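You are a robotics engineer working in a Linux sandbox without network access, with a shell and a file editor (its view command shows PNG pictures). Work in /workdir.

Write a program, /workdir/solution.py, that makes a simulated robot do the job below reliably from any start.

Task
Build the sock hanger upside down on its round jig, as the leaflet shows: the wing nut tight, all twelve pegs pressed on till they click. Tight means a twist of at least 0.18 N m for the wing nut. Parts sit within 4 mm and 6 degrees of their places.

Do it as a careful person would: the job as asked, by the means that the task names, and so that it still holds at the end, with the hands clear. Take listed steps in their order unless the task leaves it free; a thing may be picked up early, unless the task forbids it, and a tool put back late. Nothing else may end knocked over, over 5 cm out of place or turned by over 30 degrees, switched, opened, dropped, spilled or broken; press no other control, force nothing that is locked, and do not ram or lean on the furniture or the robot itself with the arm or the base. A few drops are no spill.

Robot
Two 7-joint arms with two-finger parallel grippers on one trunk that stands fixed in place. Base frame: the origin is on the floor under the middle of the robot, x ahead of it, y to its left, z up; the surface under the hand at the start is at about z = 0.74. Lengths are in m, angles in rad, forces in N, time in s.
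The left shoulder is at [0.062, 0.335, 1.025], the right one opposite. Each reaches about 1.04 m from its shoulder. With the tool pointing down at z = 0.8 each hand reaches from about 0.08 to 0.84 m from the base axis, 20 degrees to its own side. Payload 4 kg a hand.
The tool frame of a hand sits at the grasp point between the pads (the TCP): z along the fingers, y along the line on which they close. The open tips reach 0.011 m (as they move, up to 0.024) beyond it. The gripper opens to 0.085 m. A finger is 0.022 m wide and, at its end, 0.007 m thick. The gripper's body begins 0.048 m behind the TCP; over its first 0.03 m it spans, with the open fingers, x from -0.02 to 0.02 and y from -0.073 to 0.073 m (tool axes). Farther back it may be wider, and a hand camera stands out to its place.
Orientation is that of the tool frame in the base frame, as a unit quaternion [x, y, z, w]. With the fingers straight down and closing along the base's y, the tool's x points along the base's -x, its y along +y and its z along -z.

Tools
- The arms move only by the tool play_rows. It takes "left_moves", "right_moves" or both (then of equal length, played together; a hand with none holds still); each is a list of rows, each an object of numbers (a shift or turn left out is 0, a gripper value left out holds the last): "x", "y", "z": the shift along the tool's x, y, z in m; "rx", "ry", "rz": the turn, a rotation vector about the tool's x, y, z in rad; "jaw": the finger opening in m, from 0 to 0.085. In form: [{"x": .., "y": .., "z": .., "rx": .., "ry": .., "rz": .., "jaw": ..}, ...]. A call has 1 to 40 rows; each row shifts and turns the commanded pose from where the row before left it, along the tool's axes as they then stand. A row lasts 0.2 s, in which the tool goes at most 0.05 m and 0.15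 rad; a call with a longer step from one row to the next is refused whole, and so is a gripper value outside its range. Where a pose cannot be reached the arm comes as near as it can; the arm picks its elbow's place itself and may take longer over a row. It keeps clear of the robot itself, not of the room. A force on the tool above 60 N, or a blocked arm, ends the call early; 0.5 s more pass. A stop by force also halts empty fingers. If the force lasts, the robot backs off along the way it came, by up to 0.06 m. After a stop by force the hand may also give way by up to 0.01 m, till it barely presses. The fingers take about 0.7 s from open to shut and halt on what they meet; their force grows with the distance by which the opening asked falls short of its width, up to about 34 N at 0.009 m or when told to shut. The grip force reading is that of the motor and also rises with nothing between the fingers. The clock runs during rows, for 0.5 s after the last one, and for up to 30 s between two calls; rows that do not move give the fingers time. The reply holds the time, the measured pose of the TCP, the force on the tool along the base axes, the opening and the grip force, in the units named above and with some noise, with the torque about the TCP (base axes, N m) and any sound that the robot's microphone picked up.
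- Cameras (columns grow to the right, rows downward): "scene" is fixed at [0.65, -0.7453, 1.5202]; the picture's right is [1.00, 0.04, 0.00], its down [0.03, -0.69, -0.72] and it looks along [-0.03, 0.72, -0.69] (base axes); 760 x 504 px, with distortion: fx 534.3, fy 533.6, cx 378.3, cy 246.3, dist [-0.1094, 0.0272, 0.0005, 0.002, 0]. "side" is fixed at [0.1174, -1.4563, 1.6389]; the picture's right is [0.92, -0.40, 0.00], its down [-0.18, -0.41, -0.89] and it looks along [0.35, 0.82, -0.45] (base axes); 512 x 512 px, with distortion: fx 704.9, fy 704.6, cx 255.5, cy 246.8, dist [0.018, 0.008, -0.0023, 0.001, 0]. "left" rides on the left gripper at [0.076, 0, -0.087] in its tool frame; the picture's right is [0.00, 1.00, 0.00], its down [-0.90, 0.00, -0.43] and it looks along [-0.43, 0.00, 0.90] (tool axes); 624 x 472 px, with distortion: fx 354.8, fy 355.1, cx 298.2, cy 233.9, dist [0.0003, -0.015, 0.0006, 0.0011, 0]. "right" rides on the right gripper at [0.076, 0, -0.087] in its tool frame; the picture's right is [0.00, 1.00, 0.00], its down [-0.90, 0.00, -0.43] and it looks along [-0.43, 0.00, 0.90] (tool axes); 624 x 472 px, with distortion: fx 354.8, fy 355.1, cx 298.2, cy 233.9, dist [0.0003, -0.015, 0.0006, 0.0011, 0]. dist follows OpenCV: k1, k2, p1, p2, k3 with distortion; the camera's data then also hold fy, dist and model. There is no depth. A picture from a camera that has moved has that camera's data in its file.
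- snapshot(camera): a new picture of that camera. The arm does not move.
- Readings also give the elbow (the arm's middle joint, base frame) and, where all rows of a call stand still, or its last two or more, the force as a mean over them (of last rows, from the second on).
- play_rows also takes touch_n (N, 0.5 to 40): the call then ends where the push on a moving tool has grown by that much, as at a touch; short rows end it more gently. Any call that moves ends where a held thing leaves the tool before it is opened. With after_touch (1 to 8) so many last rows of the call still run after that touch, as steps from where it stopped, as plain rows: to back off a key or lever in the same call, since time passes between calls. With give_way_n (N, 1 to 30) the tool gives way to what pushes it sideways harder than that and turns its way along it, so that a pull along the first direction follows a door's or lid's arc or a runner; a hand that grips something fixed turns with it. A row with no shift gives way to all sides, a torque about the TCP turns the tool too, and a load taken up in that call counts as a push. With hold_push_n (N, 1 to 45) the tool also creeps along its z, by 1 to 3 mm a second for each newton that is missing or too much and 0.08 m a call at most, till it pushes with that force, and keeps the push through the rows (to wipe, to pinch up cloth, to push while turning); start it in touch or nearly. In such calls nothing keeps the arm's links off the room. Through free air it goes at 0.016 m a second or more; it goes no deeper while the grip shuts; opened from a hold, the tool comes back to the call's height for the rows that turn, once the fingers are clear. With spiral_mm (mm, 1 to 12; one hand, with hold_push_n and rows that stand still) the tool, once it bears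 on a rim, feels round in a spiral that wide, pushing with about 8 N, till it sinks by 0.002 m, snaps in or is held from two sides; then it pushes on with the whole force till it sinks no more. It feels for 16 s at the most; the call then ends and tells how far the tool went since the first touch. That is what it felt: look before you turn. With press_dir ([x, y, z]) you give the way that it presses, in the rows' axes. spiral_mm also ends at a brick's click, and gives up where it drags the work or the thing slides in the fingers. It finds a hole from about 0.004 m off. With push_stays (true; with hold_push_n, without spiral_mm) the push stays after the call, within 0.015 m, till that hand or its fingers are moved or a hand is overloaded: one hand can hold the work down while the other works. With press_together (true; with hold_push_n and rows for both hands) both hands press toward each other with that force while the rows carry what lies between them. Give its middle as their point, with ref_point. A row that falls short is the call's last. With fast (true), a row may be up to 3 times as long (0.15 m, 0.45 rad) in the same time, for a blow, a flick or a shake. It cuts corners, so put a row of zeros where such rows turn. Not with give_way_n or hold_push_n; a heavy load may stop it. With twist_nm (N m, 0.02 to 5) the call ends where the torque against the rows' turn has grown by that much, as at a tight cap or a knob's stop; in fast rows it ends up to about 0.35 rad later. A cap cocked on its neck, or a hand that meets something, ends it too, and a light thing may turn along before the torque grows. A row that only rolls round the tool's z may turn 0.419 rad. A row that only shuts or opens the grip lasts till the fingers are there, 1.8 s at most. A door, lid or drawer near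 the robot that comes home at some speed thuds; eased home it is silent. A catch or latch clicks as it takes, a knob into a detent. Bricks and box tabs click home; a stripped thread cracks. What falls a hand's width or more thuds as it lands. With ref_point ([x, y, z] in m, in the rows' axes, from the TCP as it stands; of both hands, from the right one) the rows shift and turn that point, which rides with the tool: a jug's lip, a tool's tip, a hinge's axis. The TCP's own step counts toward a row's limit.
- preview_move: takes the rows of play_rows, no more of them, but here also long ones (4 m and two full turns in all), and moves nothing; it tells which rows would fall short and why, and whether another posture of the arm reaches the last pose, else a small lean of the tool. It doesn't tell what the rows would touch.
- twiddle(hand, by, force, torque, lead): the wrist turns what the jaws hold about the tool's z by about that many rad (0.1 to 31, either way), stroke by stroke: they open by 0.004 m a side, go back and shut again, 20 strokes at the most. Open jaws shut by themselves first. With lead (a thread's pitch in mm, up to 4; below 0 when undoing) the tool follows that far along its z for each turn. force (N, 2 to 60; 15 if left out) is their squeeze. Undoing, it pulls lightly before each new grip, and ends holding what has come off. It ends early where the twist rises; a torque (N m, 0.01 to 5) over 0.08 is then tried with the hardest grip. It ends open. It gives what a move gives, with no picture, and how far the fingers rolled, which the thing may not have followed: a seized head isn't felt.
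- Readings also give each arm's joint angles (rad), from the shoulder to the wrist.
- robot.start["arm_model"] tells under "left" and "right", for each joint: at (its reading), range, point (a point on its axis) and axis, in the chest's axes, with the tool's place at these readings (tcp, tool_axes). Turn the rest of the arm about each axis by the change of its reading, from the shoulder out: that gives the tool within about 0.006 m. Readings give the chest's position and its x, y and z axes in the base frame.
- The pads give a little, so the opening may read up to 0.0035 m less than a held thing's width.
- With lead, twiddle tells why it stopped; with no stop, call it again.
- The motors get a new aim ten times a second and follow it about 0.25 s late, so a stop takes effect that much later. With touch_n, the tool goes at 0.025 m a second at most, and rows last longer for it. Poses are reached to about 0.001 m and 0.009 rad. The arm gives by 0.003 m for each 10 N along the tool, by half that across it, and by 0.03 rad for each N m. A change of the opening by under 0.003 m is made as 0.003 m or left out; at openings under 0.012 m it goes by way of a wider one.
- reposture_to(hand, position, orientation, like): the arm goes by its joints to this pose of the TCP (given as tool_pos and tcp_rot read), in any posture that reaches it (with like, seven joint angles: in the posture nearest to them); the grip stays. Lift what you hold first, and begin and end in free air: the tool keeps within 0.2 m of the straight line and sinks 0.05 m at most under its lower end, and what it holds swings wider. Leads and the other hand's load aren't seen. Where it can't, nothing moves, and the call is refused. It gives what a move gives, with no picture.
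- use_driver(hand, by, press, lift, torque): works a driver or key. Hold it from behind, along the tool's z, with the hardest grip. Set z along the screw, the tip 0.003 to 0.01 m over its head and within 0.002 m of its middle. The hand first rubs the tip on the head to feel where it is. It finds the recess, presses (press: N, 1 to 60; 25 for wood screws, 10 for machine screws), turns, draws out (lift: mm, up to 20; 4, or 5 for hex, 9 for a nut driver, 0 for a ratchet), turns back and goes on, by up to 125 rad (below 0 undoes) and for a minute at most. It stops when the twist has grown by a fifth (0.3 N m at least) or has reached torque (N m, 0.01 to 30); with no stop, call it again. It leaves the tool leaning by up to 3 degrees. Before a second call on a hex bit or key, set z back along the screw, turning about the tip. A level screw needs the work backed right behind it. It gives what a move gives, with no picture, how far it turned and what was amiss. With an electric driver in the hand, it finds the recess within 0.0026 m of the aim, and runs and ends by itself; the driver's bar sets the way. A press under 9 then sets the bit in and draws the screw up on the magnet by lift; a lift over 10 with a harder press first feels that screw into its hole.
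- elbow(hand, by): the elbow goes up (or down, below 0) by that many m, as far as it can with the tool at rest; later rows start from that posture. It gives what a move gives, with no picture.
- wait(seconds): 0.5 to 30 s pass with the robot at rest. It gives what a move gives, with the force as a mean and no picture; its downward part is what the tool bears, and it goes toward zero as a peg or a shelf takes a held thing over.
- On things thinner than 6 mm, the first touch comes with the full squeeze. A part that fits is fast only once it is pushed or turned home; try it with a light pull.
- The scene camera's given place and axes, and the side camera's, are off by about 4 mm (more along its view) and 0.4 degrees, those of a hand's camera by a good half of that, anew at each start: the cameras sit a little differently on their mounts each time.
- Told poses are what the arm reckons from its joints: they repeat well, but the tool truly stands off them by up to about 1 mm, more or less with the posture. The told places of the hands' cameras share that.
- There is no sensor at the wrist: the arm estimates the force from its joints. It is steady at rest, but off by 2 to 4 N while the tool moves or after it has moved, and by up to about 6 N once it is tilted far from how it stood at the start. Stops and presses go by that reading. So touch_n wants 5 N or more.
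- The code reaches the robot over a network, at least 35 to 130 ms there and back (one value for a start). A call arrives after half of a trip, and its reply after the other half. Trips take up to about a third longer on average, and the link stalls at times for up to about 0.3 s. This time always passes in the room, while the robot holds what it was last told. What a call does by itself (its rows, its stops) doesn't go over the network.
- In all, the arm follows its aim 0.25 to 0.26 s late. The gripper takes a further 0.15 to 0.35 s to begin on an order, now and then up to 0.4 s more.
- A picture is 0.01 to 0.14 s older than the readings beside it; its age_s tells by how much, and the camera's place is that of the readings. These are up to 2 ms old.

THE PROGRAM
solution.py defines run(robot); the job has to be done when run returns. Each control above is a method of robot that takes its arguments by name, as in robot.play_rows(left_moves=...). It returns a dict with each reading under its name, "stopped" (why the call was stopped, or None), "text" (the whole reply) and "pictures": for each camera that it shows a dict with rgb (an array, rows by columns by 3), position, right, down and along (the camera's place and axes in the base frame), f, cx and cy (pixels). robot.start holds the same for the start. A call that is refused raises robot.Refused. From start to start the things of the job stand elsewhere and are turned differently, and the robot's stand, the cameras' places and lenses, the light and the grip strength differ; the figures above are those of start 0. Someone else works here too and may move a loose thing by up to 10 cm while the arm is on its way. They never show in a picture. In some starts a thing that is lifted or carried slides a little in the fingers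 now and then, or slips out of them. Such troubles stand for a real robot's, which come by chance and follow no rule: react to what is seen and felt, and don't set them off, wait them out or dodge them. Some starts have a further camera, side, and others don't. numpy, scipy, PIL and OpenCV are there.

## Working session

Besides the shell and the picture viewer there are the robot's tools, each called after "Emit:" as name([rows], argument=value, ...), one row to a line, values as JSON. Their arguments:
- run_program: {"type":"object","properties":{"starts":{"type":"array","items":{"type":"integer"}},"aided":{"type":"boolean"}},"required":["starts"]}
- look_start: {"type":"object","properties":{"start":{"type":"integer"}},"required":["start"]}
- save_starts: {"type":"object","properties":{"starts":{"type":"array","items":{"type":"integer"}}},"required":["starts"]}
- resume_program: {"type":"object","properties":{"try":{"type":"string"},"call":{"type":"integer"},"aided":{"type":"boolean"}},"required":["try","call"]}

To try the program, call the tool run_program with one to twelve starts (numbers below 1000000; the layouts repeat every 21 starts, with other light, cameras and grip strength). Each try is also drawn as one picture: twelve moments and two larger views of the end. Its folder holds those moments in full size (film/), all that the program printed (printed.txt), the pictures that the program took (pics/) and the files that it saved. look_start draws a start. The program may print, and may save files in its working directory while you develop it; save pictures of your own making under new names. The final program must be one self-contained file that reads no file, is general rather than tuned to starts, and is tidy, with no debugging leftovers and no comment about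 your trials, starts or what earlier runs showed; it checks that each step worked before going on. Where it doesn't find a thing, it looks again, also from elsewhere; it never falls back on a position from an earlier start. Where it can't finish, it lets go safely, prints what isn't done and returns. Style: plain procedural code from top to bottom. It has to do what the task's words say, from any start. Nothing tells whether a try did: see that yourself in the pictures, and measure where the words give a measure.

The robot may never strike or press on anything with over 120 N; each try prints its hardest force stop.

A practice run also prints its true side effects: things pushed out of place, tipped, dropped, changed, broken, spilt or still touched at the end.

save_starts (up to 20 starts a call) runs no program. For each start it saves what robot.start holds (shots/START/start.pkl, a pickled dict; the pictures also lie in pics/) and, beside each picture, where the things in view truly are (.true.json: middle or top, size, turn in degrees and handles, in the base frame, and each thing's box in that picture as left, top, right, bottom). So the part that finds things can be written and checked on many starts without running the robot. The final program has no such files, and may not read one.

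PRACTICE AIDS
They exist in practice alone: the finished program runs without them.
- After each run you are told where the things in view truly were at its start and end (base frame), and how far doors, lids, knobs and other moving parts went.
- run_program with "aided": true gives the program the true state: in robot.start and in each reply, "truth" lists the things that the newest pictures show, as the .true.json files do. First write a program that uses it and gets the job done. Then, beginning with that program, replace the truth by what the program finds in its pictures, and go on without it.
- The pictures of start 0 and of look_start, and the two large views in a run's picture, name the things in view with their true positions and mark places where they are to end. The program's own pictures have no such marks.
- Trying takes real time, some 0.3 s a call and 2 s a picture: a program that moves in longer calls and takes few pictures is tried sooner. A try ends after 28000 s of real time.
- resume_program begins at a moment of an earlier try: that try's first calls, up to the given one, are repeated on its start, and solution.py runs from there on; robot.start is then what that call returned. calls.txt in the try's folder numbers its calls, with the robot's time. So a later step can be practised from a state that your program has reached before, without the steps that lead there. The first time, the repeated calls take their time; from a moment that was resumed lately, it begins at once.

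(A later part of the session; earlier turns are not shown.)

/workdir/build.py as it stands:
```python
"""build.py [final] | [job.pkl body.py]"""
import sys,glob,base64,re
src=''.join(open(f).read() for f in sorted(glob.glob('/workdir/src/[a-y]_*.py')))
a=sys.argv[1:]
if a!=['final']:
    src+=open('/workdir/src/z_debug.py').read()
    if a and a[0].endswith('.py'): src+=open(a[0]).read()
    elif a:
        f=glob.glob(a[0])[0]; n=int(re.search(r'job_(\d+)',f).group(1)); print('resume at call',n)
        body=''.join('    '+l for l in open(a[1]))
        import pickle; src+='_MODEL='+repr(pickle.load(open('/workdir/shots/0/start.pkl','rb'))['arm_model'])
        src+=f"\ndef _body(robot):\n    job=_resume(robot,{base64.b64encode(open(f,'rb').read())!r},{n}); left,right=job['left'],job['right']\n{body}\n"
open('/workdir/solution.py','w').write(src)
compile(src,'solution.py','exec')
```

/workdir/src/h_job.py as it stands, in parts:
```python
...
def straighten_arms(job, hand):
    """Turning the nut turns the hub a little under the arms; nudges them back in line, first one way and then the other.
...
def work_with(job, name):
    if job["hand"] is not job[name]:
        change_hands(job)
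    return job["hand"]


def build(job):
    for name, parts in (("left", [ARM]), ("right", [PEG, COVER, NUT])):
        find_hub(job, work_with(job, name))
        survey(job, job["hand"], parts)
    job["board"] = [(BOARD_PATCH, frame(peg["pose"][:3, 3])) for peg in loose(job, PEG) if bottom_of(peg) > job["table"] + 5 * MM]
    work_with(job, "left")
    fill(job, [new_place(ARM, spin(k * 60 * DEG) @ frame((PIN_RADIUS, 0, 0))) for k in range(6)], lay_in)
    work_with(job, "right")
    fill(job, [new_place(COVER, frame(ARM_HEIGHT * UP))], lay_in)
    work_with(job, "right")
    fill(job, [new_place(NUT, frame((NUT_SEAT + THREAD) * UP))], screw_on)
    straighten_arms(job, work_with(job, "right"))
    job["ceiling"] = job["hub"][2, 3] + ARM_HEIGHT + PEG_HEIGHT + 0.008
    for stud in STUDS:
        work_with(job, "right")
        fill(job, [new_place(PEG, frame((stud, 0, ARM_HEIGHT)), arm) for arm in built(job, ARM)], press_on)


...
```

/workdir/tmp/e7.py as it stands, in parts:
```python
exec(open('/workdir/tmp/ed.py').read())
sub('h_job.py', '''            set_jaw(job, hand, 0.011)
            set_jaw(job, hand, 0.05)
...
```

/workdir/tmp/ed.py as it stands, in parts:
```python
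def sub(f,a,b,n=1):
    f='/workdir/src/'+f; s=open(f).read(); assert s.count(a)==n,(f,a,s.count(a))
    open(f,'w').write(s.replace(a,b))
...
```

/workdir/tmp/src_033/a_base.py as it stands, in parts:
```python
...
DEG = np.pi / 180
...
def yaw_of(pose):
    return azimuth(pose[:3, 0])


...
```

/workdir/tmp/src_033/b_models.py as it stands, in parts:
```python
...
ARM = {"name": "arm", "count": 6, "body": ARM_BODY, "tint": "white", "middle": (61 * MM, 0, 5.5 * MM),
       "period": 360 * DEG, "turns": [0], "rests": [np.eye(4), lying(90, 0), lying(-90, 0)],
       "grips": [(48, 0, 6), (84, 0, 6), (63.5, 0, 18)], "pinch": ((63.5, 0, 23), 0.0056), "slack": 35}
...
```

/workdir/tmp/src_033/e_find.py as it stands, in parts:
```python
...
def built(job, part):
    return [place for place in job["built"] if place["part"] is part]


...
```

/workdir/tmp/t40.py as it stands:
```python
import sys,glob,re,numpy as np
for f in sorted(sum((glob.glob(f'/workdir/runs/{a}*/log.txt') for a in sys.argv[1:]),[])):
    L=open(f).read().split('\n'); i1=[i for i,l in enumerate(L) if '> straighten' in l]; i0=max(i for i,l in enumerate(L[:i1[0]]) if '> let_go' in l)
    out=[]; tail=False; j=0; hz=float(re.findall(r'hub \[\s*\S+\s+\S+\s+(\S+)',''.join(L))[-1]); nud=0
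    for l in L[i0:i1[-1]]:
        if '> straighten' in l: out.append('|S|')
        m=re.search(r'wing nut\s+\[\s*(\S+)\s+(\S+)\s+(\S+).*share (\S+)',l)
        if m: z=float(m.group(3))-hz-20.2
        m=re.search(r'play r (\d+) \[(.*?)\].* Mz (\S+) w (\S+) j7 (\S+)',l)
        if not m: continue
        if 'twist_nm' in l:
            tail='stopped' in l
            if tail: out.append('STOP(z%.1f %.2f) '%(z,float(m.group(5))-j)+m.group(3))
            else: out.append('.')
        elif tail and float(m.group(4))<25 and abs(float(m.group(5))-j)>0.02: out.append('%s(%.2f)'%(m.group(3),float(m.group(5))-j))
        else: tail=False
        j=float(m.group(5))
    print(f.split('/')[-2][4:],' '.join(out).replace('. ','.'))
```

```bash
cd /workdir && cut -c1-190 runs/035_start64/log.txt | sed 's/ t [0-9.]* W[0-9]* q[^ ]*//'
```

```text
 368 > straighten_arms right
 368 > look_over right
 369     play r 16 [625.2  38.2 951.3 147.7 -21.8   0.2] F [-0.5, -0.9, 1.4] Mz 0.14 w 84.7 j7 -1.162   
 370   hub v0 [685.3  -0.9  26.2] [7.  7.1 6.1 7.  7.  7. ] s 79827993
 371     play r 24 [682.7 -71.8 951.4 -92.3 -22.2   0.2] F [0.1, 0.6, 1.5] Mz 0.03 w 84.7 j7 1.3   
 372   hub v1 [684.6   0.   26.1] [7.  6.9 6.3 7.1 7.1 6.9] s 87998793
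 373     play r 15 [ 785.    49.1  875.7 -153.8  -24.9    0.2] F [-0.9, -0.4, -0.4] Mz 0.02 w 49.9 j7 0.03   
 374     play r 3 [ 785.    49.   851.  -153.8  -24.9    0.2] F [0.2, 0.2, 0.7] Mz -0.01 w 49.9 j7 0.033 {'touch_n': 14}  
 375     play r 1 [ 780.5   57.3  852.4 -153.   -25.    -0.4] F [-4.6, 5.2, 0.8] Mz 0.1 w 14.4 j7 0.049   
 376     play r 6 [ 784.1   52.   852.5 -154.1  -24.8   -0.6] F [-6.5, 8.2, 3.3] Mz 0.03 w 13.7 j7 0.033 {'touch_n': 14}  
 377     play r 1 [ 784.4   51.8  852.5 -154.1  -24.7   -0.5] F [0.5, 0.2, 2.2] Mz -0.13 w 50.4 j7 0.031   
 378     play r 15 [699.7 102.5 872.9 -94.6 -24.4   0.4] F [0.5, -1.3, -0.5] Mz -0.02 w 50.9 j7 1.072   
 379     play r 3 [692.1 112.1 851.3 -93.7 -25.1   0.3] F [0.3, -0.4, -0.8] Mz 0.04 w 50.9 j7 1.096 {'touch_n': 14}  
 380     play r 1 [690.2 113.3 852.4 -93.5 -25.    0.1] F [-1.8, 0.1, 1.9] Mz 0.1 w 13.2 j7 1.096   
 381     play r 3 [691.7 113.2 852.1 -93.9 -25.   -0.2] F [-4.1, 1.3, 3.3] Mz 0.06 w 13.2 j7 1.089 {'touch_n': 14}  
 382     play r 1 [691.6 113.2 852.1 -93.9 -25.   -0.2] F [0.6, 0.2, -0.2] Mz 0.12 w 49.9 j7 1.091   
 383     play r 23 [587.3  66.3 873.  146.   -5.3  -0.2] F [1.4, -0.5, 0.8] Mz -0.1 w 49.9 j7 -1.148   
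 384     play r 3 [585.1  65.6 850.9 146.   -5.4  -0.1] F [0.4, -0.5, 0.7] Mz -0.09 w 49.9 j7 -1.147 {'touch_n': 14}  
 385     play r 1 [584.3  64.8 850.7 146.3  -4.7   0.2] F [-1.4, -3.5, 2.7] Mz 0.26 w 13.2 j7 -1.14   
 386     play r 3 [584.8  65.9 850.7 145.9  -4.9   0.2] F [-1.2, -4.3, 3.1] Mz 0.11 w 13.2 j7 -1.147 {'touch_n': 14}  
 387     play r 1 [584.7  65.8 850.7 146.   -4.9   0.2] F [1.1, -1.0, 1.9] Mz 0.0 w 50.4 j7 -1.145   
 388     play r 13 [ 578.2  -50.7  876.  -154.2   -5.5   -0. ] F [2.5, 0.4, -0.1] Mz -0.04 w 50.4 j7 -0.007   
 389     play r 3 [ 577.   -53.1  850.8 -153.6   -4.8    0.4] F [-0.5, -1.4, 0.9] Mz -0.1 w 49.9 j7 0.002 {'touch_n': 14}  
 390     play r 1 [ 578.5  -56.8  851.9 -153.2   -4.8    0.4] F [-0.3, -7.0, 1.4] Mz 0.22 w 13.7 j7 0.014   
 391     play r 4 [ 576.8  -53.   852.  -154.2   -4.9    0.2] F [-2.2, -8.0, 2.1] Mz 0.14 w 13.2 j7 -0.007 {'touch_n': 14}  
 392     play r 1 [ 576.9  -53.2  852.1 -154.1   -4.9    0.2] F [-0.8, -0.8, -1.3] Mz 0.03 w 50.4 j7 -0.003   
 393     play r 13 [ 674.7 -115.2  872.4  -94.    -5.6    0. ] F [0.8, 1.7, -0.7] Mz -0.06 w 50.4 j7 1.136   
 394     play r 3 [ 676.8 -119.2  851.   -94.1   -5.1   -0.1] F [1.8, -0.3, 0.3] Mz -0.04 w 50.4 j7 1.14 {'touch_n': 14}  
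 395     play r 1 [ 678.8 -120.8  852.4  -93.5   -5.     0.5] F [2.8, -0.9, 1.9] Mz 0.4 w 13.7 j7 1.147   
 396     play r 4 [ 677.9 -120.5  852.3  -94.1   -4.5    0. ] F [3.7, -2.2, 3.0] Mz 0.27 w 13.2 j7 1.134 {'touch_n': 14}  
 397     play r 1 [ 677.9 -120.5  852.4  -93.9   -4.6    0.1] F [0.8, 1.4, -0.2] Mz 0.08 w 50.4 j7 1.138   
 398     play r 23 [775.2 -60.3 871.9 145.8 -24.4  -0. ] F [1.3, -1.1, -1.3] Mz -0.19 w 50.4 j7 -1.08   
 399     play r 3 [777.4 -63.4 851.5 145.8 -24.8  -0. ] F [-1.0, -0.9, -2.3] Mz -0.11 w 50.4 j7 -1.093 {'touch_n': 14}  
 400     play r 1 [778.6 -60.7 853.2 146.3 -25.2  -0.2] F [2.0, 1.0, -0.2] Mz -0.12 w 13.2 j7 -1.089   
 401     play r 3 [778.2 -61.7 853.1 146.  -25.2   0.1] F [3.7, 1.5, 0.4] Mz -0.13 w 13.2 j7 -1.091 {'touch_n': 14}  
 402     play r 1 [778.3 -61.5 853.2 146.  -25.1  -0.1] F [0.5, -0.7, -1.6] Mz -0.2 w 49.9 j7 -1.091   
 402 > look_over right
 403     play r 9 [624.   34.8 948.5 147.7 -21.7   0.1] F [2.3, -2.4, -0.8] Mz -0.11 w 85.2 j7 -1.234   
 404   hub v2 [685.4  -1.1  24.5] [5.3 2.9 2.3 2.1 2.5 2.9] s 59859983
 405     play r 24 [682.3 -71.8 951.7 -92.3 -21.9  -0.4] F [0.7, -0.7, 0.5] Mz -0.03 w 85.2 j7 1.218   
 406   hub v3 [684.9   0.1  25.3] [4.2 1.6 1.4 1.3 1.7 1.7] s 79999893
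 407     play r 16 [ 788.7   43.2  875.5 -158.2  -25.     0.3] F [0.6, 1.0, -0.2] Mz -0.06 w 49.9 j7 -0.119   
 408     play r 3 [ 789.    43.1  852.3 -158.1  -25.1   -0.3] F [0.3, 1.6, -1.1] Mz -0.07 w 49.9 j7 -0.11 {'touch_n': 14}  
 409     play r 1 [ 784.6   52.5  853.6 -157.4  -25.1   -0.8] F [-1.9, 9.0, 2.1] Mz -0.01 w 14.4 j7 -0.101   
 410     play r 6 [ 786.9   47.9  853.6 -157.9  -25.4   -0.5] F [-4.7, 11.2, 1.9] Mz 0.11 w 13.7 j7 -0.108 {'touch_n': 14}  
 411     play r 1 [ 786.8   47.5  853.8 -157.9  -25.4   -0.5] F [1.8, -0.3, 1.1] Mz -0.08 w 49.7 j7 -0.112   
 412     play r 15 [702.4 100.2 871.9 -96.8 -24.2  -0.1] F [1.6, 0.7, -0.8] Mz 0.19 w 49.7 j7 0.991   
 413     play r 3 [695.4 111.9 851.2 -95.2 -24.6   0.1] F [-0.4, 1.3, 1.6] Mz 0.09 w 49.7 j7 1.016 {'touch_n': 14}  
 414     play r 1 [693.9 112.  851.  -95.1 -24.9  -0. ] F [-2.8, -0.8, 0.0] Mz 0.17 w 13.2 j7 1.021   
 415     play r 3 [694.5 112.1 851.1 -95.4 -24.8   0.1] F [-3.1, -1.4, -1.2] Mz 0.23 w 13.2 j7 1.016 {'touch_n': 14}  
 416     play r 1 [696.9 112.  851.9 -95.9 -24.8  -0.1] F [-0.6, -0.1, -1.0] Mz -0.03 w 49.9 j7 1.007   
 417     play r 10 [ 674.3 -119.6  875.2  -95.4   -5.1    0.3] F [0.5, -0.1, 1.7] Mz -0.05 w 49.9 j7 1.11   
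 418     play r 3 [ 673.7 -118.7  850.5  -95.4   -5.    -0.1] F [-1.6, -2.0, -0.4] Mz -0.12 w 49.9 j7 1.108 {'touch_n': 14}  
 419     play r 1 [ 675.4 -119.2  851.3  -95.3   -4.9    0.3] F [3.1, -0.9, 0.4] Mz -0.01 w 13.2 j7 1.11   
 420     play r 3 [ 674.5 -119.   850.8  -95.8   -5.1    0.1] F [3.5, -0.2, -0.3] Mz -0.02 w 13.2 j7 1.105 {'touch_n': 14}  
 421     play r 1 [ 672.  -118.9  850.   -95.8   -5.3   -0.2] F [0.9, -0.4, -0.8] Mz -0.06 w 50.4 j7 1.107   
 422     play r 23 [776.3 -63.5 875.6 144.6 -24.9   0.4] F [0.1, -2.0, -1.4] Mz 0.04 w 50.4 j7 -1.103   
 423     play r 3 [776.  -64.9 852.  144.4 -24.9  -0.1] F [0.0, -0.9, -0.9] Mz 0.03 w 50.4 j7 -1.117 {'touch_n': 14}  
 424     play r 1 [776.9 -63.6 852.3 144.8 -25.   -0.6] F [0.7, 1.8, -0.1] Mz 0.02 w 13.2 j7 -1.11   
 425     play r 3 [776.1 -64.9 852.2 144.3 -25.1   0. ] F [2.7, 1.4, -0.3] Mz -0.18 w 13.2 j7 -1.122 {'touch_n': 14}  
 426     play r 1 [775.3 -66.3 850.3 144.6 -25.2   0.6] F [2.7, 0.2, -1.1] Mz -0.34 w 49.9 j7 -1.121   
 426 > look_over right
 427     play r 9 [625.7  37.7 951.5 147.5 -21.6  -0.4] F [-0.2, -1.2, 1.7] Mz -0.02 w 85.2 j7 -1.237   
 428   hub v4 [685.4  -1.8  25.1] [1.7 0.3 1.4 1.2 0.1 0.3] s 78417993
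 429     play r 24 [682.2 -72.  951.7 -92.5 -21.9   0.1] F [1.2, 0.5, 0.9] Mz 0.04 w 85.2 j7 1.215   
 430   hub v5 [684.9  -1.2  25.5] [ 1.2 -0.1  1.1  1.  -0.2 -0.3] s 89997393
```

```bash
cd /workdir && cat > tmp/e8.py <<'E'
exec(open('/workdir/tmp/ed.py').read())
sub('h_job.py', '''    straighten_arms(job, work_with(job, "right"))
''', '''    straighten_arms(job, work_with(job, "right"))
    if any(abs(yaw_of(arm["play"])) > 3.5 * DEG for arm in built(job, ARM)):
        print("Not done: an arm could not be set straight on the hub.")
''')
E
python tmp/e8.py && python build.py
```

```text
(no output)
```

Emit:
run_program(starts=[74,75,76,77,78,79,80,81,82,83,84,85])

```text
start 74: the program ran to its end; ended at 1206 s after 662 calls; force stops 0; side effects: none; picture: runs/036_start74/film.png
truly, at the start (base frame, m): hanger arm middle [0.524, 0.251, 0.75], turned 83.0 degrees; hanger arm middle [0.579, 0.256, 0.75], turned 96.0 degrees; hanger arm middle [0.636, 0.216, 0.75], turned 85.0 degrees; hanger arm middle [0.684, 0.273, 0.75], turned 92.0 degrees; hanger arm middle [0.726, 0.254, 0.75], turned 82.0 degrees; hanger arm middle [0.836, 0.307, 0.75], turned 55.0 degrees; hub cover middle [0.783, -0.205, 0.744], turned -118.0 degrees; hanger peg middle [0.555, -0.218, 0.784], turned -90.0 degrees; hanger peg middle [0.555, -0.266, 0.784], turned -90.0 degrees; hanger peg middle [0.555, -0.314, 0.784], turned -90.0 degrees; hanger peg middle [0.555, -0.362, 0.784], turned -90.0 degrees; hanger peg middle [0.61, -0.218, 0.784], turned -90.0 degrees; hanger peg middle [0.61, -0.266, 0.784], turned -90.0 degrees; hanger peg middle [0.61, -0.314, 0.784], turned -90.0 degrees; hanger peg middle [0.61, -0.362, 0.784], turned -90.0 degrees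; hanger peg middle [0.665, -0.218, 0.784], turned -90.0 degrees
truly, at the end (base frame, m): hanger arm middle [0.755, -0.042, 0.833], turned -31.0 degrees; hanger arm middle [0.758, 0.04, 0.833], turned 28.0 degrees; hanger arm middle [0.689, 0.083, 0.833], turned 87.0 degrees; hanger arm middle [0.617, 0.047, 0.833], turned 147.0 degrees; hanger arm middle [0.613, -0.037, 0.833], turned -152.0 degrees; hanger arm middle [0.682, -0.08, 0.833], turned -92.0 degrees; hub cover middle [0.685, 0.001, 0.838], turned -62.0 degrees; hanger peg middle [0.757, -0.043, 0.868], turned 150.0 degrees; hanger peg middle [0.611, -0.038, 0.868], turned -151.0 degrees; hanger peg middle [0.801, -0.07, 0.868], turned -31.0 degrees; hanger peg middle [0.566, -0.063, 0.868], turned 28.0 degrees; hanger peg middle [0.689, 0.085, 0.868], turned -92.0 degrees; hanger peg middle [0.682, -0.082, 0.868], turned 88.0 degrees; hanger peg middle [0.691, 0.137, 0.868], turned 88.0 degrees; hanger peg middle [0.68, -0.134, 0.868], turned -92.0 degrees; hanger peg middle [0.759, 0.041, 0.868], turned 28.0 degrees

start 75: the program ran to its end; ended at 1262 s after 709 calls; force stops 0; side effects: none; picture: runs/036_start75/film.png
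truly, at the start (base frame, m): hanger arm middle [0.522, 0.28, 0.75], turned 91.0 degrees; hanger arm middle [0.57, 0.233, 0.75], turned 79.0 degrees; hanger arm middle [0.627, 0.244, 0.75], turned 88.0 degrees; hanger arm middle [0.674, 0.235, 0.75], turned 79.0 degrees; hanger arm middle [0.831, 0.179, 0.75], turned 74.0 degrees; hanger arm middle [0.75, 0.278, 0.75], turned 64.0 degrees; hub cover middle [0.873, -0.161, 0.744], turned -80.0 degrees; hanger peg middle [0.555, -0.218, 0.784], turned -90.0 degrees; hanger peg middle [0.555, -0.266, 0.784], turned -90.0 degrees; hanger peg middle [0.555, -0.314, 0.784], turned -90.0 degrees; hanger peg middle [0.555, -0.362, 0.784], turned -90.0 degrees; hanger peg middle [0.61, -0.218, 0.784], turned -90.0 degrees; hanger peg middle [0.61, -0.266, 0.784], turned -90.0 degrees; hanger peg middle [0.61, -0.314, 0.784], turned -90.0 degrees; hanger peg middle [0.61, -0.362, 0.784], turned -90.0 degrees; hanger peg middle [0.665, -0.218, 0.784], turned -90.0 degrees
truly, at the end (base frame, m): hanger arm middle [0.685, -0.082, 0.833], turned -91.0 degrees; hanger arm middle [0.756, -0.043, 0.833], turned -31.0 degrees; hanger arm middle [0.614, -0.04, 0.833], turned -151.0 degrees; hanger arm middle [0.688, 0.081, 0.833], turned 89.0 degrees; hanger arm middle [0.616, 0.042, 0.833], turned 149.0 degrees; hanger arm middle [0.758, 0.039, 0.833], turned 28.0 degrees; hub cover middle [0.686, -0.001, 0.838], turned -54.0 degrees; hanger peg middle [0.758, -0.044, 0.868], turned 147.0 degrees; hanger peg middle [0.612, -0.041, 0.868], turned -152.0 degrees; hanger peg middle [0.689, 0.135, 0.868], turned 90.0 degrees; hanger peg middle [0.567, -0.066, 0.868], turned 29.0 degrees; hanger peg middle [0.688, 0.083, 0.868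], turned -92.0 degrees; hanger peg middle [0.614, 0.043, 0.868], turned 149.0 degrees; hanger peg middle [0.802, -0.071, 0.868], turned 149.0 degrees; hanger peg middle [0.57, 0.07, 0.868], turned -31.0 degrees; hanger peg middle [0.76, 0.039, 0.868], turned 28.0 degrees

start 76: the program ran to its end; ended at 1258 s after 679 calls; force stops 0; side effects: none; picture: runs/036_start76/film.png
truly, at the start (base frame, m): hanger arm middle [0.511, 0.324, 0.75], turned 93.0 degrees; hanger arm middle [0.581, 0.201, 0.75], turned 79.0 degrees; hanger arm middle [0.637, 0.213, 0.75], turned 86.0 degrees; hanger arm middle [0.686, 0.241, 0.75], turned 96.0 degrees; hanger arm middle [0.732, 0.228, 0.75], turned 97.0 degrees; hanger arm middle [0.82, 0.202, 0.75], turned 76.0 degrees; hub cover middle [0.753, -0.165, 0.744], turned -89.0 degrees; hanger peg middle [0.555, -0.218, 0.784], turned -90.0 degrees; hanger peg middle [0.555, -0.266, 0.784], turned -90.0 degrees; hanger peg middle [0.555, -0.314, 0.784], turned -90.0 degrees; hanger peg middle [0.555, -0.362, 0.784], turned -90.0 degrees; hanger peg middle [0.61, -0.218, 0.784], turned -90.0 degrees; hanger peg middle [0.61, -0.266, 0.784], turned -90.0 degrees; hanger peg middle [0.61, -0.314, 0.784], turned -90.0 degrees; hanger peg middle [0.61, -0.362, 0.784], turned -90.0 degrees; hanger peg middle [0.665, -0.218, 0.784], turned -90.0 degrees
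truly, at the end (base frame, m): hanger arm middle [0.754, -0.044, 0.833], turned -32.0 degrees; hanger arm middle [0.612, -0.037, 0.833], turned -152.0 degrees; hanger arm middle [0.689, 0.082, 0.833], turned 87.0 degrees; hanger arm middle [0.758, 0.037, 0.833], turned 26.0 degrees; hanger arm middle [0.617, 0.045, 0.833], turned 146.0 degrees; hanger arm middle [0.681, -0.082, 0.833], turned -92.0 degrees; hub cover middle [0.685, 0.001, 0.838], turned -153.0 degrees; hanger peg middle [0.756, -0.045, 0.868], turned 148.0 degrees; hanger peg middle [0.61, -0.038, 0.868], turned -152.0 degrees; hanger peg middle [0.693, 0.136, 0.868], turned 88.0 degrees; hanger peg middle [0.564, -0.062, 0.868], turned 28.0 degrees; hanger peg middle [0.689, 0.084, 0.868], turned -92.0 degrees; hanger peg middle [0.681, -0.083, 0.868], turned 87.0 degrees; hanger peg middle [0.8, -0.073, 0.868], turned 148.0 degrees; hanger peg middle [0.679, -0.136, 0.868], turned -93.0 degrees; hanger peg middle [0.76, 0.038, 0.868], turned 26.0 degrees
loss 124;

start 77: the program ran to its end; ended at 1255 s after 667 calls; force stops 0; side effects: none; picture: runs/036_start77/film.png
truly, at the start (base frame, m): hanger arm middle [0.542, 0.323, 0.75], turned 88.0 degrees; hanger arm middle [0.582, 0.169, 0.75], turned 101.0 degrees; hanger arm middle [0.609, 0.32, 0.75], turned 71.0 degrees; hanger arm middle [0.683, 0.252, 0.75], turned 96.0 degrees; hanger arm middle [0.862, 0.148, 0.75], turned 59.0 degrees; hanger arm middle [0.742, 0.255, 0.75], turned 107.0 degrees; hub cover middle [0.766, -0.198, 0.744], turned -98.0 degrees; hanger peg middle [0.555, -0.218, 0.784], turned -90.0 degrees; hanger peg middle [0.555, -0.266, 0.784], turned -90.0 degrees; hanger peg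 middle [0.555, -0.314, 0.784], turned -90.0 degrees; hanger peg middle [0.555, -0.362, 0.784], turned -90.0 degrees; hanger peg middle [0.61, -0.218, 0.784], turned -90.0 degrees; hanger peg middle [0.61, -0.266, 0.784], turned -90.0 degrees; hanger peg middle [0.61, -0.314, 0.784], turned -90.0 degrees; hanger peg middle [0.61, -0.362, 0.784], turned -90.0 degrees; hanger peg middle [0.665, -0.218, 0.784], turned -90.0 degrees
truly, at the end (base frame, m): hanger arm middle [0.684, -0.082, 0.833], turned -91.0 degrees; hanger arm middle [0.614, -0.039, 0.833], turned -151.0 degrees; hanger arm middle [0.758, 0.039, 0.833], turned 28.0 degrees; hanger arm middle [0.756, -0.042, 0.833], turned -31.0 degrees; hanger arm middle [0.616, 0.043, 0.833], turned 148.0 degrees; hanger arm middle [0.688, 0.082, 0.833], turned 88.0 degrees; hub cover middle [0.686, 0.0, 0.838], turned -16.0 degrees; hanger peg middle [0.758, -0.043, 0.868], turned 148.0 degrees; hanger peg middle [0.612, -0.04, 0.868], turned -152.0 degrees; hanger peg middle [0.802, -0.07, 0.868], turned -32.0 degrees; hanger peg middle [0.566, -0.065, 0.868], turned -151.0 degrees; hanger peg middle [0.688, 0.084, 0.868], turned 89.0 degrees; hanger peg middle [0.684, -0.084, 0.868], turned -91.0 degrees; hanger peg middle [0.69, 0.136, 0.868], turned 89.0 degrees; hanger peg middle [0.57, 0.071, 0.868], turned -32.0 degrees; hanger peg middle [0.76, 0.04, 0.868], turned 28.0 degrees
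loss 119;

start 78: the program ran to its end; ended at 1331 s after 715 calls; force stops 0; side effects: none; picture: runs/036_start78/film.png
truly, at the start (base frame, m): hanger arm middle [0.514, 0.293, 0.75], turned 95.0 degrees; hanger arm middle [0.578, 0.218, 0.75], turned 79.0 degrees; hanger arm middle [0.627, 0.262, 0.75], turned 94.0 degrees; hanger arm middle [0.666, 0.241, 0.75], turned 88.0 degrees; hanger arm middle [0.731, 0.251, 0.75], turned 86.0 degrees; hanger arm middle [0.767, 0.257, 0.75], turned 91.0 degrees; hub cover middle [0.859, -0.24, 0.744], turned -87.0 degrees; hanger peg middle [0.555, -0.218, 0.784], turned -90.0 degrees; hanger peg middle [0.555, -0.266, 0.784], turned -90.0 degrees; hanger peg middle [0.555, -0.314, 0.784], turned -90.0 degrees; hanger peg middle [0.555, -0.362, 0.784], turned -90.0 degrees; hanger peg middle [0.61, -0.218, 0.784], turned -90.0 degrees; hanger peg middle [0.61, -0.266, 0.784], turned -90.0 degrees; hanger peg middle [0.61, -0.314, 0.784], turned -90.0 degrees; hanger peg middle [0.61, -0.362, 0.784], turned -90.0 degrees; hanger peg middle [0.665, -0.218, 0.784], turned -90.0 degrees
truly, at the end (base frame, m): hanger arm middle [0.753, -0.043, 0.833], turned -34.0 degrees; hanger arm middle [0.612, -0.033, 0.833], turned -154.0 degrees; hanger arm middle [0.759, 0.039, 0.833], turned 27.0 degrees; hanger arm middle [0.69, 0.084, 0.833], turned 87.0 degrees; hanger arm middle [0.617, 0.047, 0.833], turned 147.0 degrees; hanger arm middle [0.679, -0.079, 0.833], turned -94.0 degrees; hub cover middle [0.684, 0.002, 0.838], turned -60.0 degrees; hanger peg middle [0.755, -0.044, 0.868], turned 145.0 degrees; hanger peg middle [0.61, -0.034, 0.868], turned -155.0 degrees; hanger peg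 middle [0.693, 0.138, 0.868], turned 88.0 degrees; hanger peg middle [0.675, -0.133, 0.868], turned 86.0 degrees; hanger peg middle [0.69, 0.086, 0.868], turned -93.0 degrees; hanger peg middle [0.679, -0.081, 0.868], turned 86.0 degrees; hanger peg middle [0.562, -0.057, 0.868], turned -154.0 degrees; hanger peg middle [0.571, 0.076, 0.868], turned -33.0 degrees; hanger peg middle [0.76, 0.04, 0.868], turned -153.0 degrees
loss 575;

start 79: the program ran to its end; ended at 1182 s after 632 calls; force stops 0; side effects: none; picture: runs/036_start79/film.png
truly, at the start (base frame, m): hanger arm middle [0.534, 0.286, 0.75], turned 82.0 degrees; hanger arm middle [0.58, 0.286, 0.75], turned 93.0 degrees; hanger arm middle [0.625, 0.243, 0.75], turned 81.0 degrees; hanger arm middle [0.681, 0.277, 0.75], turned 98.0 degrees; hanger arm middle [0.731, 0.205, 0.75], turned 85.0 degrees; hanger arm middle [0.861, 0.241, 0.75], turned 121.0 degrees; hub cover middle [0.822, -0.204, 0.744], turned -99.0 degrees; hanger peg middle [0.555, -0.218, 0.784], turned -90.0 degrees; hanger peg middle [0.555, -0.266, 0.784], turned -90.0 degrees; hanger peg middle [0.555, -0.314, 0.784], turned -90.0 degrees; hanger peg middle [0.555, -0.362, 0.784], turned -90.0 degrees; hanger peg middle [0.61, -0.218, 0.784], turned -90.0 degrees; hanger peg middle [0.61, -0.266, 0.784], turned -90.0 degrees; hanger peg middle [0.61, -0.314, 0.784], turned -90.0 degrees; hanger peg middle [0.61, -0.362, 0.784], turned -90.0 degrees; hanger peg middle [0.665, -0.218, 0.784], turned -90.0 degrees
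truly, at the end (base frame, m): hanger arm middle [0.682, -0.079, 0.833], turned -91.0 degrees; hanger arm middle [0.757, 0.04, 0.833], turned 27.0 degrees; hanger arm middle [0.687, 0.084, 0.833], turned 89.0 degrees; hanger arm middle [0.612, -0.036, 0.833], turned -152.0 degrees; hanger arm middle [0.754, -0.041, 0.833], turned -31.0 degrees; hanger arm middle [0.615, 0.046, 0.833], turned 148.0 degrees; hub cover middle [0.685, 0.002, 0.838], turned -53.0 degrees; hanger peg middle [0.756, -0.042, 0.868], turned 149.0 degrees; hanger peg middle [0.61, -0.037, 0.868], turned 28.0 degrees; hanger peg middle [0.688, 0.138, 0.868], turned 89.0 degrees; hanger peg middle [0.565, -0.062, 0.868], turned 28.0 degrees; hanger peg middle [0.687, 0.086, 0.868], turned -91.0 degrees; hanger peg middle [0.682, -0.081, 0.868], turned -91.0 degrees; hanger peg middle [0.8, -0.069, 0.868], turned 148.0 degrees; hanger peg middle [0.569, 0.074, 0.868], turned -32.0 degrees; hanger peg middle [0.759, 0.041, 0.868], turned 26.0 degrees

start 80: the program ran to its end; ended at 1242 s after 664 calls; force stops 0; side effects: none; picture: runs/036_start80/film.png
truly, at the start (base frame, m): hanger arm middle [0.534, 0.226, 0.75], turned 80.0 degrees; hanger arm middle [0.592, 0.249, 0.75], turned 94.0 degrees; hanger arm middle [0.637, 0.293, 0.75], turned 85.0 degrees; hanger arm middle [0.674, 0.249, 0.75], turned 91.0 degrees; hanger arm middle [0.715, 0.302, 0.75], turned 84.0 degrees; hanger arm middle [0.847, 0.299, 0.75], turned 69.0 degrees; hub cover middle [0.775, -0.2, 0.744], turned -103.0 degrees; hanger peg middle [0.555, -0.218, 0.784], turned -90.0 degrees; hanger peg middle [0.555, -0.266, 0.784], turned -90.0 degrees; hanger peg middle [0.555,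 -0.314, 0.784], turned -90.0 degrees; hanger peg middle [0.555, -0.362, 0.784], turned -90.0 degrees; hanger peg middle [0.61, -0.218, 0.784], turned -90.0 degrees; hanger peg middle [0.61, -0.266, 0.784], turned -90.0 degrees; hanger peg middle [0.61, -0.314, 0.784], turned -90.0 degrees; hanger peg middle [0.61, -0.362, 0.784], turned -90.0 degrees; hanger peg middle [0.665, -0.218, 0.784], turned -90.0 degrees
truly, at the end (base frame, m): hanger arm middle [0.755, -0.041, 0.833], turned -32.0 degrees; hanger arm middle [0.613, -0.037, 0.833], turned -151.0 degrees; hanger arm middle [0.758, 0.041, 0.833], turned 28.0 degrees; hanger arm middle [0.687, 0.084, 0.833], turned 89.0 degrees; hanger arm middle [0.682, -0.079, 0.833], turned -92.0 degrees; hanger arm middle [0.616, 0.046, 0.833], turned 147.0 degrees; hub cover middle [0.685, 0.003, 0.838], turned -48.0 degrees; hanger peg middle [0.757, -0.042, 0.868], turned 147.0 degrees; hanger peg middle [0.611, -0.038, 0.868], turned -151.0 degrees; hanger peg middle [0.688, 0.138, 0.868], turned 89.0 degrees; hanger peg middle [0.566, -0.063, 0.868], turned 28.0 degrees; hanger peg middle [0.687, 0.086, 0.868], turned -91.0 degrees; hanger peg middle [0.682, -0.081, 0.868], turned 87.0 degrees; hanger peg middle [0.801, -0.07, 0.868], turned -33.0 degrees; hanger peg middle [0.57, 0.075, 0.868], turned -32.0 degrees; hanger peg middle [0.759, 0.042, 0.868], turned -152.0 degrees
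loss 66; loss 143;

start 81: the program ran to its end; ended at 1296 s after 708 calls; force stops 0; side effects: none; picture: runs/036_start81/film.png
truly, at the start (base frame, m): hanger arm middle [0.529, 0.298, 0.75], turned 84.0 degrees; hanger arm middle [0.584, 0.292, 0.75], turned 90.0 degrees; hanger arm middle [0.621, 0.295, 0.75], turned 94.0 degrees; hanger arm middle [0.675, 0.243, 0.75], turned 83.0 degrees; hanger arm middle [0.723, 0.246, 0.75], turned 91.0 degrees; hanger arm middle [0.768, 0.252, 0.75], turned 91.0 degrees; hub cover middle [0.801, -0.236, 0.744], turned -90.0 degrees; hanger peg middle [0.555, -0.218, 0.784], turned -90.0 degrees; hanger peg middle [0.555, -0.266, 0.784], turned -90.0 degrees; hanger peg middle [0.555, -0.314, 0.784], turned -90.0 degrees; hanger peg middle [0.555, -0.362, 0.784], turned -90.0 degrees; hanger peg middle [0.61, -0.218, 0.784], turned -90.0 degrees; hanger peg middle [0.61, -0.266, 0.784], turned -90.0 degrees; hanger peg middle [0.61, -0.314, 0.784], turned -90.0 degrees; hanger peg middle [0.61, -0.362, 0.784], turned -90.0 degrees; hanger peg middle [0.665, -0.218, 0.784], turned -90.0 degrees
truly, at the end (base frame, m): hanger arm middle [0.612, -0.037, 0.833], turned -154.0 degrees; hanger arm middle [0.759, 0.035, 0.833], turned 26.0 degrees; hanger arm middle [0.753, -0.047, 0.833], turned -34.0 degrees; hanger arm middle [0.691, 0.08, 0.833], turned 86.0 degrees; hanger arm middle [0.679, -0.083, 0.833], turned -94.0 degrees; hanger arm middle [0.617, 0.044, 0.833], turned 146.0 degrees; hub cover middle [0.685, -0.001, 0.838], turned -66.0 degrees; hanger peg middle [0.755, -0.048, 0.868], turned 146.0 degrees; hanger peg middle [0.61, -0.038, 0.868], turned -154.0 degrees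; hanger peg middle [0.799, -0.077, 0.868], turned -35.0 degrees; hanger peg middle [0.563, -0.061, 0.868], turned -154.0 degrees; hanger peg middle [0.691, 0.082, 0.868], turned -93.0 degrees; hanger peg middle [0.679, -0.085, 0.868], turned -95.0 degrees; hanger peg middle [0.695, 0.134, 0.868], turned 87.0 degrees; hanger peg middle [0.676, -0.136, 0.868], turned 86.0 degrees; hanger peg middle [0.761, 0.036, 0.868], turned 26.0 degrees
loss 47;

start 82: the program ran to its end; ended at 1215 s after 660 calls; force stops 0; side effects: none; picture: runs/036_start82/film.png
truly, at the start (base frame, m): hanger arm middle [0.528, 0.202, 0.75], turned 102.0 degrees; hanger arm middle [0.585, 0.319, 0.75], turned 92.0 degrees; hanger arm middle [0.64, 0.288, 0.75], turned 89.0 degrees; hanger arm middle [0.689, 0.24, 0.75], turned 90.0 degrees; hanger arm middle [0.832, 0.277, 0.75], turned 109.0 degrees; hanger arm middle [0.728, 0.305, 0.75], turned 82.0 degrees; hub cover middle [0.838, -0.097, 0.744], turned -70.0 degrees; hanger peg middle [0.555, -0.218, 0.784], turned -90.0 degrees; hanger peg middle [0.555, -0.266, 0.784], turned -90.0 degrees; hanger peg middle [0.555, -0.314, 0.784], turned -90.0 degrees; hanger peg middle [0.555, -0.362, 0.784], turned -90.0 degrees; hanger peg middle [0.61, -0.218, 0.784], turned -90.0 degrees; hanger peg middle [0.61, -0.266, 0.784], turned -90.0 degrees; hanger peg middle [0.61, -0.314, 0.784], turned -90.0 degrees; hanger peg middle [0.61, -0.362, 0.784], turned -90.0 degrees; hanger peg middle [0.665, -0.218, 0.784], turned -90.0 degrees
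truly, at the end (base frame, m): hanger arm middle [0.611, -0.038, 0.833], turned -154.0 degrees; hanger arm middle [0.68, -0.083, 0.833], turned -93.0 degrees; hanger arm middle [0.754, -0.045, 0.833], turned -32.0 degrees; hanger arm middle [0.688, 0.08, 0.833], turned 88.0 degrees; hanger arm middle [0.616, 0.042, 0.833], turned 148.0 degrees; hanger arm middle [0.758, 0.035, 0.833], turned 26.0 degrees; hub cover middle [0.684, -0.002, 0.838], turned -9.0 degrees; hanger peg middle [0.688, 0.082, 0.868], turned -92.0 degrees; hanger peg middle [0.609, -0.039, 0.868], turned -154.0 degrees; hanger peg middle [0.69, 0.134, 0.868], turned 89.0 degrees; hanger peg middle [0.562, -0.062, 0.868], turned -154.0 degrees; hanger peg middle [0.756, -0.046, 0.868], turned 148.0 degrees; hanger peg middle [0.614, 0.043, 0.868], turned 148.0 degrees; hanger peg middle [0.8, -0.074, 0.868], turned 148.0 degrees; hanger peg middle [0.57, 0.071, 0.868], turned -32.0 degrees; hanger peg middle [0.76, 0.036, 0.868], turned -155.0 degrees
loss 49;

start 83: the program ran to its end; ended at 1284 s after 661 calls; force stops 0; side effects: none; picture: runs/036_start83/film.png
truly, at the start (base frame, m): hanger arm middle [0.541, 0.209, 0.75], turned 86.0 degrees; hanger arm middle [0.585, 0.233, 0.75], turned 83.0 degrees; hanger arm middle [0.636, 0.255, 0.75], turned 96.0 degrees; hanger arm middle [0.685, 0.232, 0.75], turned 83.0 degrees; hanger arm middle [0.74, 0.234, 0.75], turned 86.0 degrees; hanger arm middle [0.777, 0.285, 0.75], turned 89.0 degrees; hub cover middle [0.832, -0.254, 0.744], turned -86.0 degrees; hanger peg middle [0.555, -0.218, 0.784], turned -90.0 degrees; hanger peg middle [0.555, -0.266, 0.784], turned -90.0 degrees; hanger peg middle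 [0.555, -0.314, 0.784], turned -90.0 degrees; hanger peg middle [0.555, -0.362, 0.784], turned -90.0 degrees; hanger peg middle [0.61, -0.218, 0.784], turned -90.0 degrees; hanger peg middle [0.61, -0.266, 0.784], turned -90.0 degrees; hanger peg middle [0.61, -0.314, 0.784], turned -90.0 degrees; hanger peg middle [0.61, -0.362, 0.784], turned -90.0 degrees; hanger peg middle [0.665, -0.218, 0.784], turned -90.0 degrees
truly, at the end (base frame, m): hanger arm middle [0.755, -0.04, 0.833], turned -30.0 degrees; hanger arm middle [0.614, 0.042, 0.833], turned 150.0 degrees; hanger arm middle [0.756, 0.041, 0.833], turned 30.0 degrees; hanger arm middle [0.685, 0.082, 0.833], turned 90.0 degrees; hanger arm middle [0.613, -0.04, 0.833], turned -150.0 degrees; hanger arm middle [0.684, -0.081, 0.833], turned -91.0 degrees; hub cover middle [0.685, 0.0, 0.838], turned -29.0 degrees; hanger peg middle [0.757, -0.041, 0.868], turned -31.0 degrees; hanger peg middle [0.612, -0.041, 0.868], turned -151.0 degrees; hanger peg middle [0.566, -0.067, 0.868], turned -151.0 degrees; hanger peg middle [0.567, 0.07, 0.868], turned 149.0 degrees; hanger peg middle [0.685, 0.084, 0.868], turned -90.0 degrees; hanger peg middle [0.684, -0.083, 0.868], turned -90.0 degrees; hanger peg middle [0.802, -0.068, 0.868], turned 150.0 degrees; hanger peg middle [0.683, -0.135, 0.868], turned 89.0 degrees; hanger peg middle [0.758, 0.042, 0.868], turned 30.0 degrees
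loss 151; loss 525; loss 622;

start 84: the program ran to its end; ended at 1705 s after 826 calls; force stops 0; side effects: none; picture: runs/036_start84/film.png
truly, at the start (base frame, m): hanger arm middle [0.512, 0.276, 0.75], turned 88.0 degrees; hanger arm middle [0.566, 0.163, 0.75], turned 110.0 degrees; hanger arm middle [0.628, 0.294, 0.75], turned 83.0 degrees; hanger arm middle [0.686, 0.257, 0.75], turned 86.0 degrees; hanger arm middle [0.844, 0.207, 0.75], turned 98.0 degrees; hanger arm middle [0.788, 0.227, 0.75], turned 87.0 degrees; hub cover middle [0.765, -0.194, 0.744], turned -100.0 degrees; hanger peg middle [0.555, -0.218, 0.784], turned -90.0 degrees; hanger peg middle [0.555, -0.266, 0.784], turned -90.0 degrees; hanger peg middle [0.555, -0.314, 0.784], turned -90.0 degrees; hanger peg middle [0.555, -0.362, 0.784], turned -90.0 degrees; hanger peg middle [0.61, -0.218, 0.784], turned -90.0 degrees; hanger peg middle [0.61, -0.266, 0.784], turned -90.0 degrees; hanger peg middle [0.61, -0.314, 0.784], turned -90.0 degrees; hanger peg middle [0.61, -0.362, 0.784], turned -90.0 degrees; hanger peg middle [0.665, -0.218, 0.784], turned -90.0 degrees
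truly, at the end (base frame, m): hanger arm middle [0.759, 0.035, 0.833], turned 26.0 degrees; hanger arm middle [0.612, -0.038, 0.833], turned -154.0 degrees; hanger arm middle [0.753, -0.046, 0.833], turned -33.0 degrees; hanger arm middle [0.69, 0.081, 0.833], turned 86.0 degrees; hanger arm middle [0.616, 0.044, 0.833], turned 146.0 degrees; hanger arm middle [0.68, -0.083, 0.833], turned -93.0 degrees; hub cover middle [0.685, -0.001, 0.838], turned -44.0 degrees; hanger peg middle [0.755, -0.047, 0.868], turned 146.0 degrees; hanger peg middle [0.563, -0.062, 0.868], turned -154.0 degrees; hanger peg middle [0.693, 0.134, 0.868], turned -92.0 degrees; hanger peg middle [0.677, -0.137, 0.868], turned 86.0 degrees; hanger peg middle [0.69, 0.082, 0.868], turned -93.0 degrees; hanger peg middle [0.68, -0.085, 0.868], turned 86.0 degrees; hanger peg middle [0.807, 0.059, 0.868], turned -154.0 degrees; hanger peg middle [0.572, 0.074, 0.868], turned -33.0 degrees; hanger peg middle [0.76, 0.036, 0.868], turned 25.0 degrees
loss 66; loss 132; loss 171; loss 573; loss 705; loss 735; loss 753;

start 85: the program ran to its end; ended at 1520 s after 715 calls; force stops 0; side effects: none; picture: runs/036_start85/film.png
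truly, at the start (base frame, m): hanger arm middle [0.53, 0.277, 0.75], turned 83.0 degrees; hanger arm middle [0.592, 0.237, 0.75], turned 93.0 degrees; hanger arm middle [0.631, 0.308, 0.75], turned 84.0 degrees; hanger arm middle [0.688, 0.231, 0.75], turned 87.0 degrees; hanger arm middle [0.723, 0.25, 0.75], turned 89.0 degrees; hanger arm middle [0.778, 0.25, 0.75], turned 89.0 degrees; hub cover middle [0.759, -0.192, 0.744], turned -67.0 degrees; hanger peg middle [0.555, -0.218, 0.784], turned -90.0 degrees; hanger peg middle [0.555, -0.266, 0.784], turned -90.0 degrees; hanger peg middle [0.555, -0.314, 0.784], turned -90.0 degrees; hanger peg middle [0.555, -0.362, 0.784], turned -90.0 degrees; hanger peg middle [0.61, -0.218, 0.784], turned -90.0 degrees; hanger peg middle [0.61, -0.266, 0.784], turned -90.0 degrees; hanger peg middle [0.61, -0.314, 0.784], turned -90.0 degrees; hanger peg middle [0.61, -0.362, 0.784], turned -90.0 degrees; hanger peg middle [0.665, -0.218, 0.784], turned -90.0 degrees
truly, at the end (base frame, m): hanger arm middle [0.612, -0.04, 0.833], turned -152.0 degrees; hanger arm middle [0.686, 0.08, 0.833], turned 89.0 degrees; hanger arm middle [0.682, -0.082, 0.833], turned -92.0 degrees; hanger arm middle [0.754, -0.044, 0.833], turned -31.0 degrees; hanger arm middle [0.757, 0.038, 0.833], turned 29.0 degrees; hanger arm middle [0.614, 0.04, 0.833], turned 150.0 degrees; hub cover middle [0.684, -0.002, 0.838], turned 16.0 degrees; hanger peg middle [0.756, -0.045, 0.868], turned -32.0 degrees; hanger peg middle [0.61, -0.041, 0.868], turned -153.0 degrees; hanger peg middle [0.8, -0.072, 0.868], turned 149.0 degrees; hanger peg middle [0.68, -0.137, 0.869], turned 88.0 degrees; hanger peg middle [0.686, 0.082, 0.868],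 turned -91.0 degrees; hanger peg middle [0.612, 0.042, 0.868], turned -30.0 degrees; hanger peg middle [0.567, 0.068, 0.868], turned 150.0 degrees; hanger peg middle [0.687, 0.135, 0.868], turned 89.0 degrees; hanger peg middle [0.758, 0.039, 0.868], turned 29.0 degrees
loss 135; loss 188; loss 214; loss 521; loss 566; loss 574; loss 641;
```

```bash
cd /workdir && python sm.py 036 | cut -c1-420; python tmp/t40.py 036 | sed 's/(-0\.[0-9]*)//g' | cut -c1-260; grep -l "repo " runs/036_*/log.txt; grep -c "out of reach" runs/036_*/log.txt | tr '\n' ' '
```

```text
036_start74 W2692 ok19 snaps12/12 skew  0.7 0.8 -1.4 0.9 1. 0.2 > 0.4 0.9 -0.6 1.3 1.3 0.5 | put@107:arm put@138:arm
036_start75 W2906 ok19 snaps12/12 skew -0.9 -1.2 -0.5 -0.8 -0.6 -0.1 > -0. -0.2 0.2 -0.2 0.4 0.7 | put@129:arm put@178:nut
036_start76 W2753 ok19 snaps12/12 skew -0.1 0.4 -0.3 0.1 -1. -0.4 > 0.3 1.1 0.1 1.2 -0.2 1.  | put@111:arm LOSS@124(line_up arm) unlined@126 hunt@136 put@160:arm put@209:nut
036_start77 W2731 ok19 snaps12/12 skew  0.1 0.2 -0.2 -0.9 -0.1 -0.6 > 0.7 -0.1 0.3 0.4 0.1 -0.1 | LOSS@119(pick_up arm ) put@126:arm put@177:nut
036_start78 W2835 ok19 snaps12/12 skew  0.5 -0.8 0.9 -0.7 1. -0.6 > 0.4 -0.6 0.7 -0.6 0.7 -0.6 | put@111:arm put@140:arm put@189:nut LOSS@575(line_up peg) unlined@577 hunt@587 put@689:peg
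036_start79 W2645 ok19 snaps12/12 skew 3. 2.6 2.5 3.9 3.1 2.5 > 1.1 1. 0.8 0.2 1. 0.8 | put@126:arm put@175:nut
036_start80 W2817 ok19 snaps12/12 skew  1.1 -0.1 -0.7 -0.6 -0.7 0. > 1. 0.6 -0.3 0. 0.3 0.3 | LOSS@66(pick_up arm ) hunt@72 put@136:arm LOSS@143(pick_up arm ) hunt@149
036_start81 W2917 ok19 snaps12/12 skew -0.9 -1.1 -0.9 -1.6 -1.5 -1.1 > -0.2 -0.4 -0.3 -0.6 -0.4 -0.4 | LOSS@47(pick_up arm ) hunt@53 put@144:arm put@191:nut
036_start82 W2680 ok19 snaps12/12 skew  0.9 0.5 -0.2 -0.6 -1. 1. > 0.8 1. -0.1 0. -1.1 1.  | LOSS@49(pick_up arm ) hunt@55 put@125:arm put@156:arm put@186:cover put@215:nut
036_start83 W2793 ok19 snaps12/12 skew  1.3 1.2 0.9 0.5 0.7 -0.5 > 0.6 0.8 0.6 0.6 1.1 -0.1 | put@113:arm put@144:arm LOSS@151(pick_up arm ) hunt@157 put@199:nut heard@525:thud LOSS@525(line_up peg) unlined@527 hunt@537 put@617:peg LOSS@622(let_go) hunt@628 put@635:peg
036_start84 W3283 ok19 snaps12/12 skew -0.9 -1.4 -0.5 -1.2 -1.5 -1. > -0.6 -0.4 -0.3 -0.7 -0.5 -0.3 | LOSS@66(pick_up arm ) hunt@72 STOP@77 hunt@78 STOP@83 hunt@84 put@125:arm LOSS@132(pick_up arm ) hunt@138 put@164:arm LOSS@171(pick_up arm ) hunt@177 put@223:nut LOSS@573(line_up peg) unlined@575 hunt@585 LOSS@705(line_up peg) unlined@707 hunt@717 put@730:peg LOSS@735(let_go) hunt@741 put@748:peg LOSS@753(let_go) hun
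036_start85 W3036 ok19 snaps12/12 skew -0.3 0.6 -0.1 -0.8 -1.4 0.9 > 0.1 0.5 0.2 -0.4 -1. 1.3 | put@128:arm LOSS@135(pick_up arm ) hunt@141 put@187:nut LOSS@188(put_down wing nut) hunt@196 put@209:nut LOSS@214(let_go) hunt@220 put@227:nut heard@521:thud LOSS@521(line_up peg) unlined@523 hunt@533 LOSS@566(pick_up peg ) LOSS@574(line_up peg) unlined@576 hunt@586 put@636:peg LOSS@641(let_go) hunt@647 put@654:peg put@688
start74 ............STOP(z1.4 -1.37) -0.19 -0.49(0.38) |S| STOP(z-0.3 -0.40) -0.21 0.34 0.26
start75 STOP(z8.1 -0.43) 0.03 .......STOP(z4.8 -0.74) 0.09 .....STOP(z1.6 -0.80) -0.01 0.01(0.38) |S| STOP(z0.2 -1.18) 0.07 0.34 0.38 0.21 0.26 0.37 0.35 0.64 0.52
start76 ............STOP(z1.3 -1.21) 0.21 0.02(0.38) |S| STOP(z-0.0 -0.48) 0.15 0.29 0.28 0.41 0.45 0.46
start77 ............STOP(z1.1 -1.17) 0.05 -0.19(0.39) |S| STOP(z-0.5 -0.91) -0.13 0.24 0.28
start78 ............STOP(z1.2 -0.82) -0.04 -0.1(0.38) |S| STOP(z-0.3 -0.87) 0.01 0.18 0.25 0.21 0.2 0.21 0.14 0.13 0.26 0.36 0.41
start79 ........STOP(z3.0 -1.20) 0.2 0.16(0.38) |S| ....STOP(z0.6 -1.34) 0.01 0.4 0.29 0.36 0.39 0.39 0.54 0.7 0.68
start80 ............STOP(z0.4 -0.98) 0.14 -0.08(0.39) |S| STOP(z-0.8 -0.43) 0.07 0.34 0.3 0.31 0.4 0.45 0.52
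start81 STOP(z8.1 -1.10) 0.05 ............STOP(z0.9 -0.78) 0.04 -0.05(0.39) |S| STOP(z-0.2 -0.56) 0.05 0.0 0.08 0.24 0.17 0.15 0.04 0.24 0.25 0.33 0.22 0.22 STOP(z-0.3 -0.41) -0.2 0.25 0.25 0.3 0.62 0.61
start82 ............STOP(z0.8 -1.16) 0.03 -0.14(0.39) |S| STOP(z-0.8 -0.37) 0.04 0.18 0.09 0.23 0.28 0.33 0.35 0.4 0.45
start83 ............STOP(z0.0 -1.09) 0.18 -0.11(0.39) |S| STOP(z-1.3 -0.51) -0.04 0.04 0.28 0.38 0.43 0.52 0.68
start84 ............STOP(z0.9 -0.42) -0.12 -0.08(0.38) |S| STOP(z0.2 -1.14) -0.08 0.05 0.24 0.31 0.32 0.37 0.33
start85 .....STOP(z5.4 -1.01) -0.07 .......STOP(z1.1 -1.15) 0.0 -0.28(0.39) |S| STOP(z-0.7 -0.96) -0.09 0.08 0.07 0.37 0.24 0.43 0.44
runs/036_start74/log.txt:0 runs/036_start75/log.txt:0 runs/036_start76/log.txt:0 runs/036_start77/log.txt:0 runs/036_start78/log.txt:0 runs/036_start79/log.txt:0 runs/036_start80/log.txt:0 runs/036_start81/log.txt:0 runs/036_start82/log.txt:0 runs/036_start83/log.txt:0 runs/036_start84/log.txt:1 runs/036_start85/log.txt:0 
```

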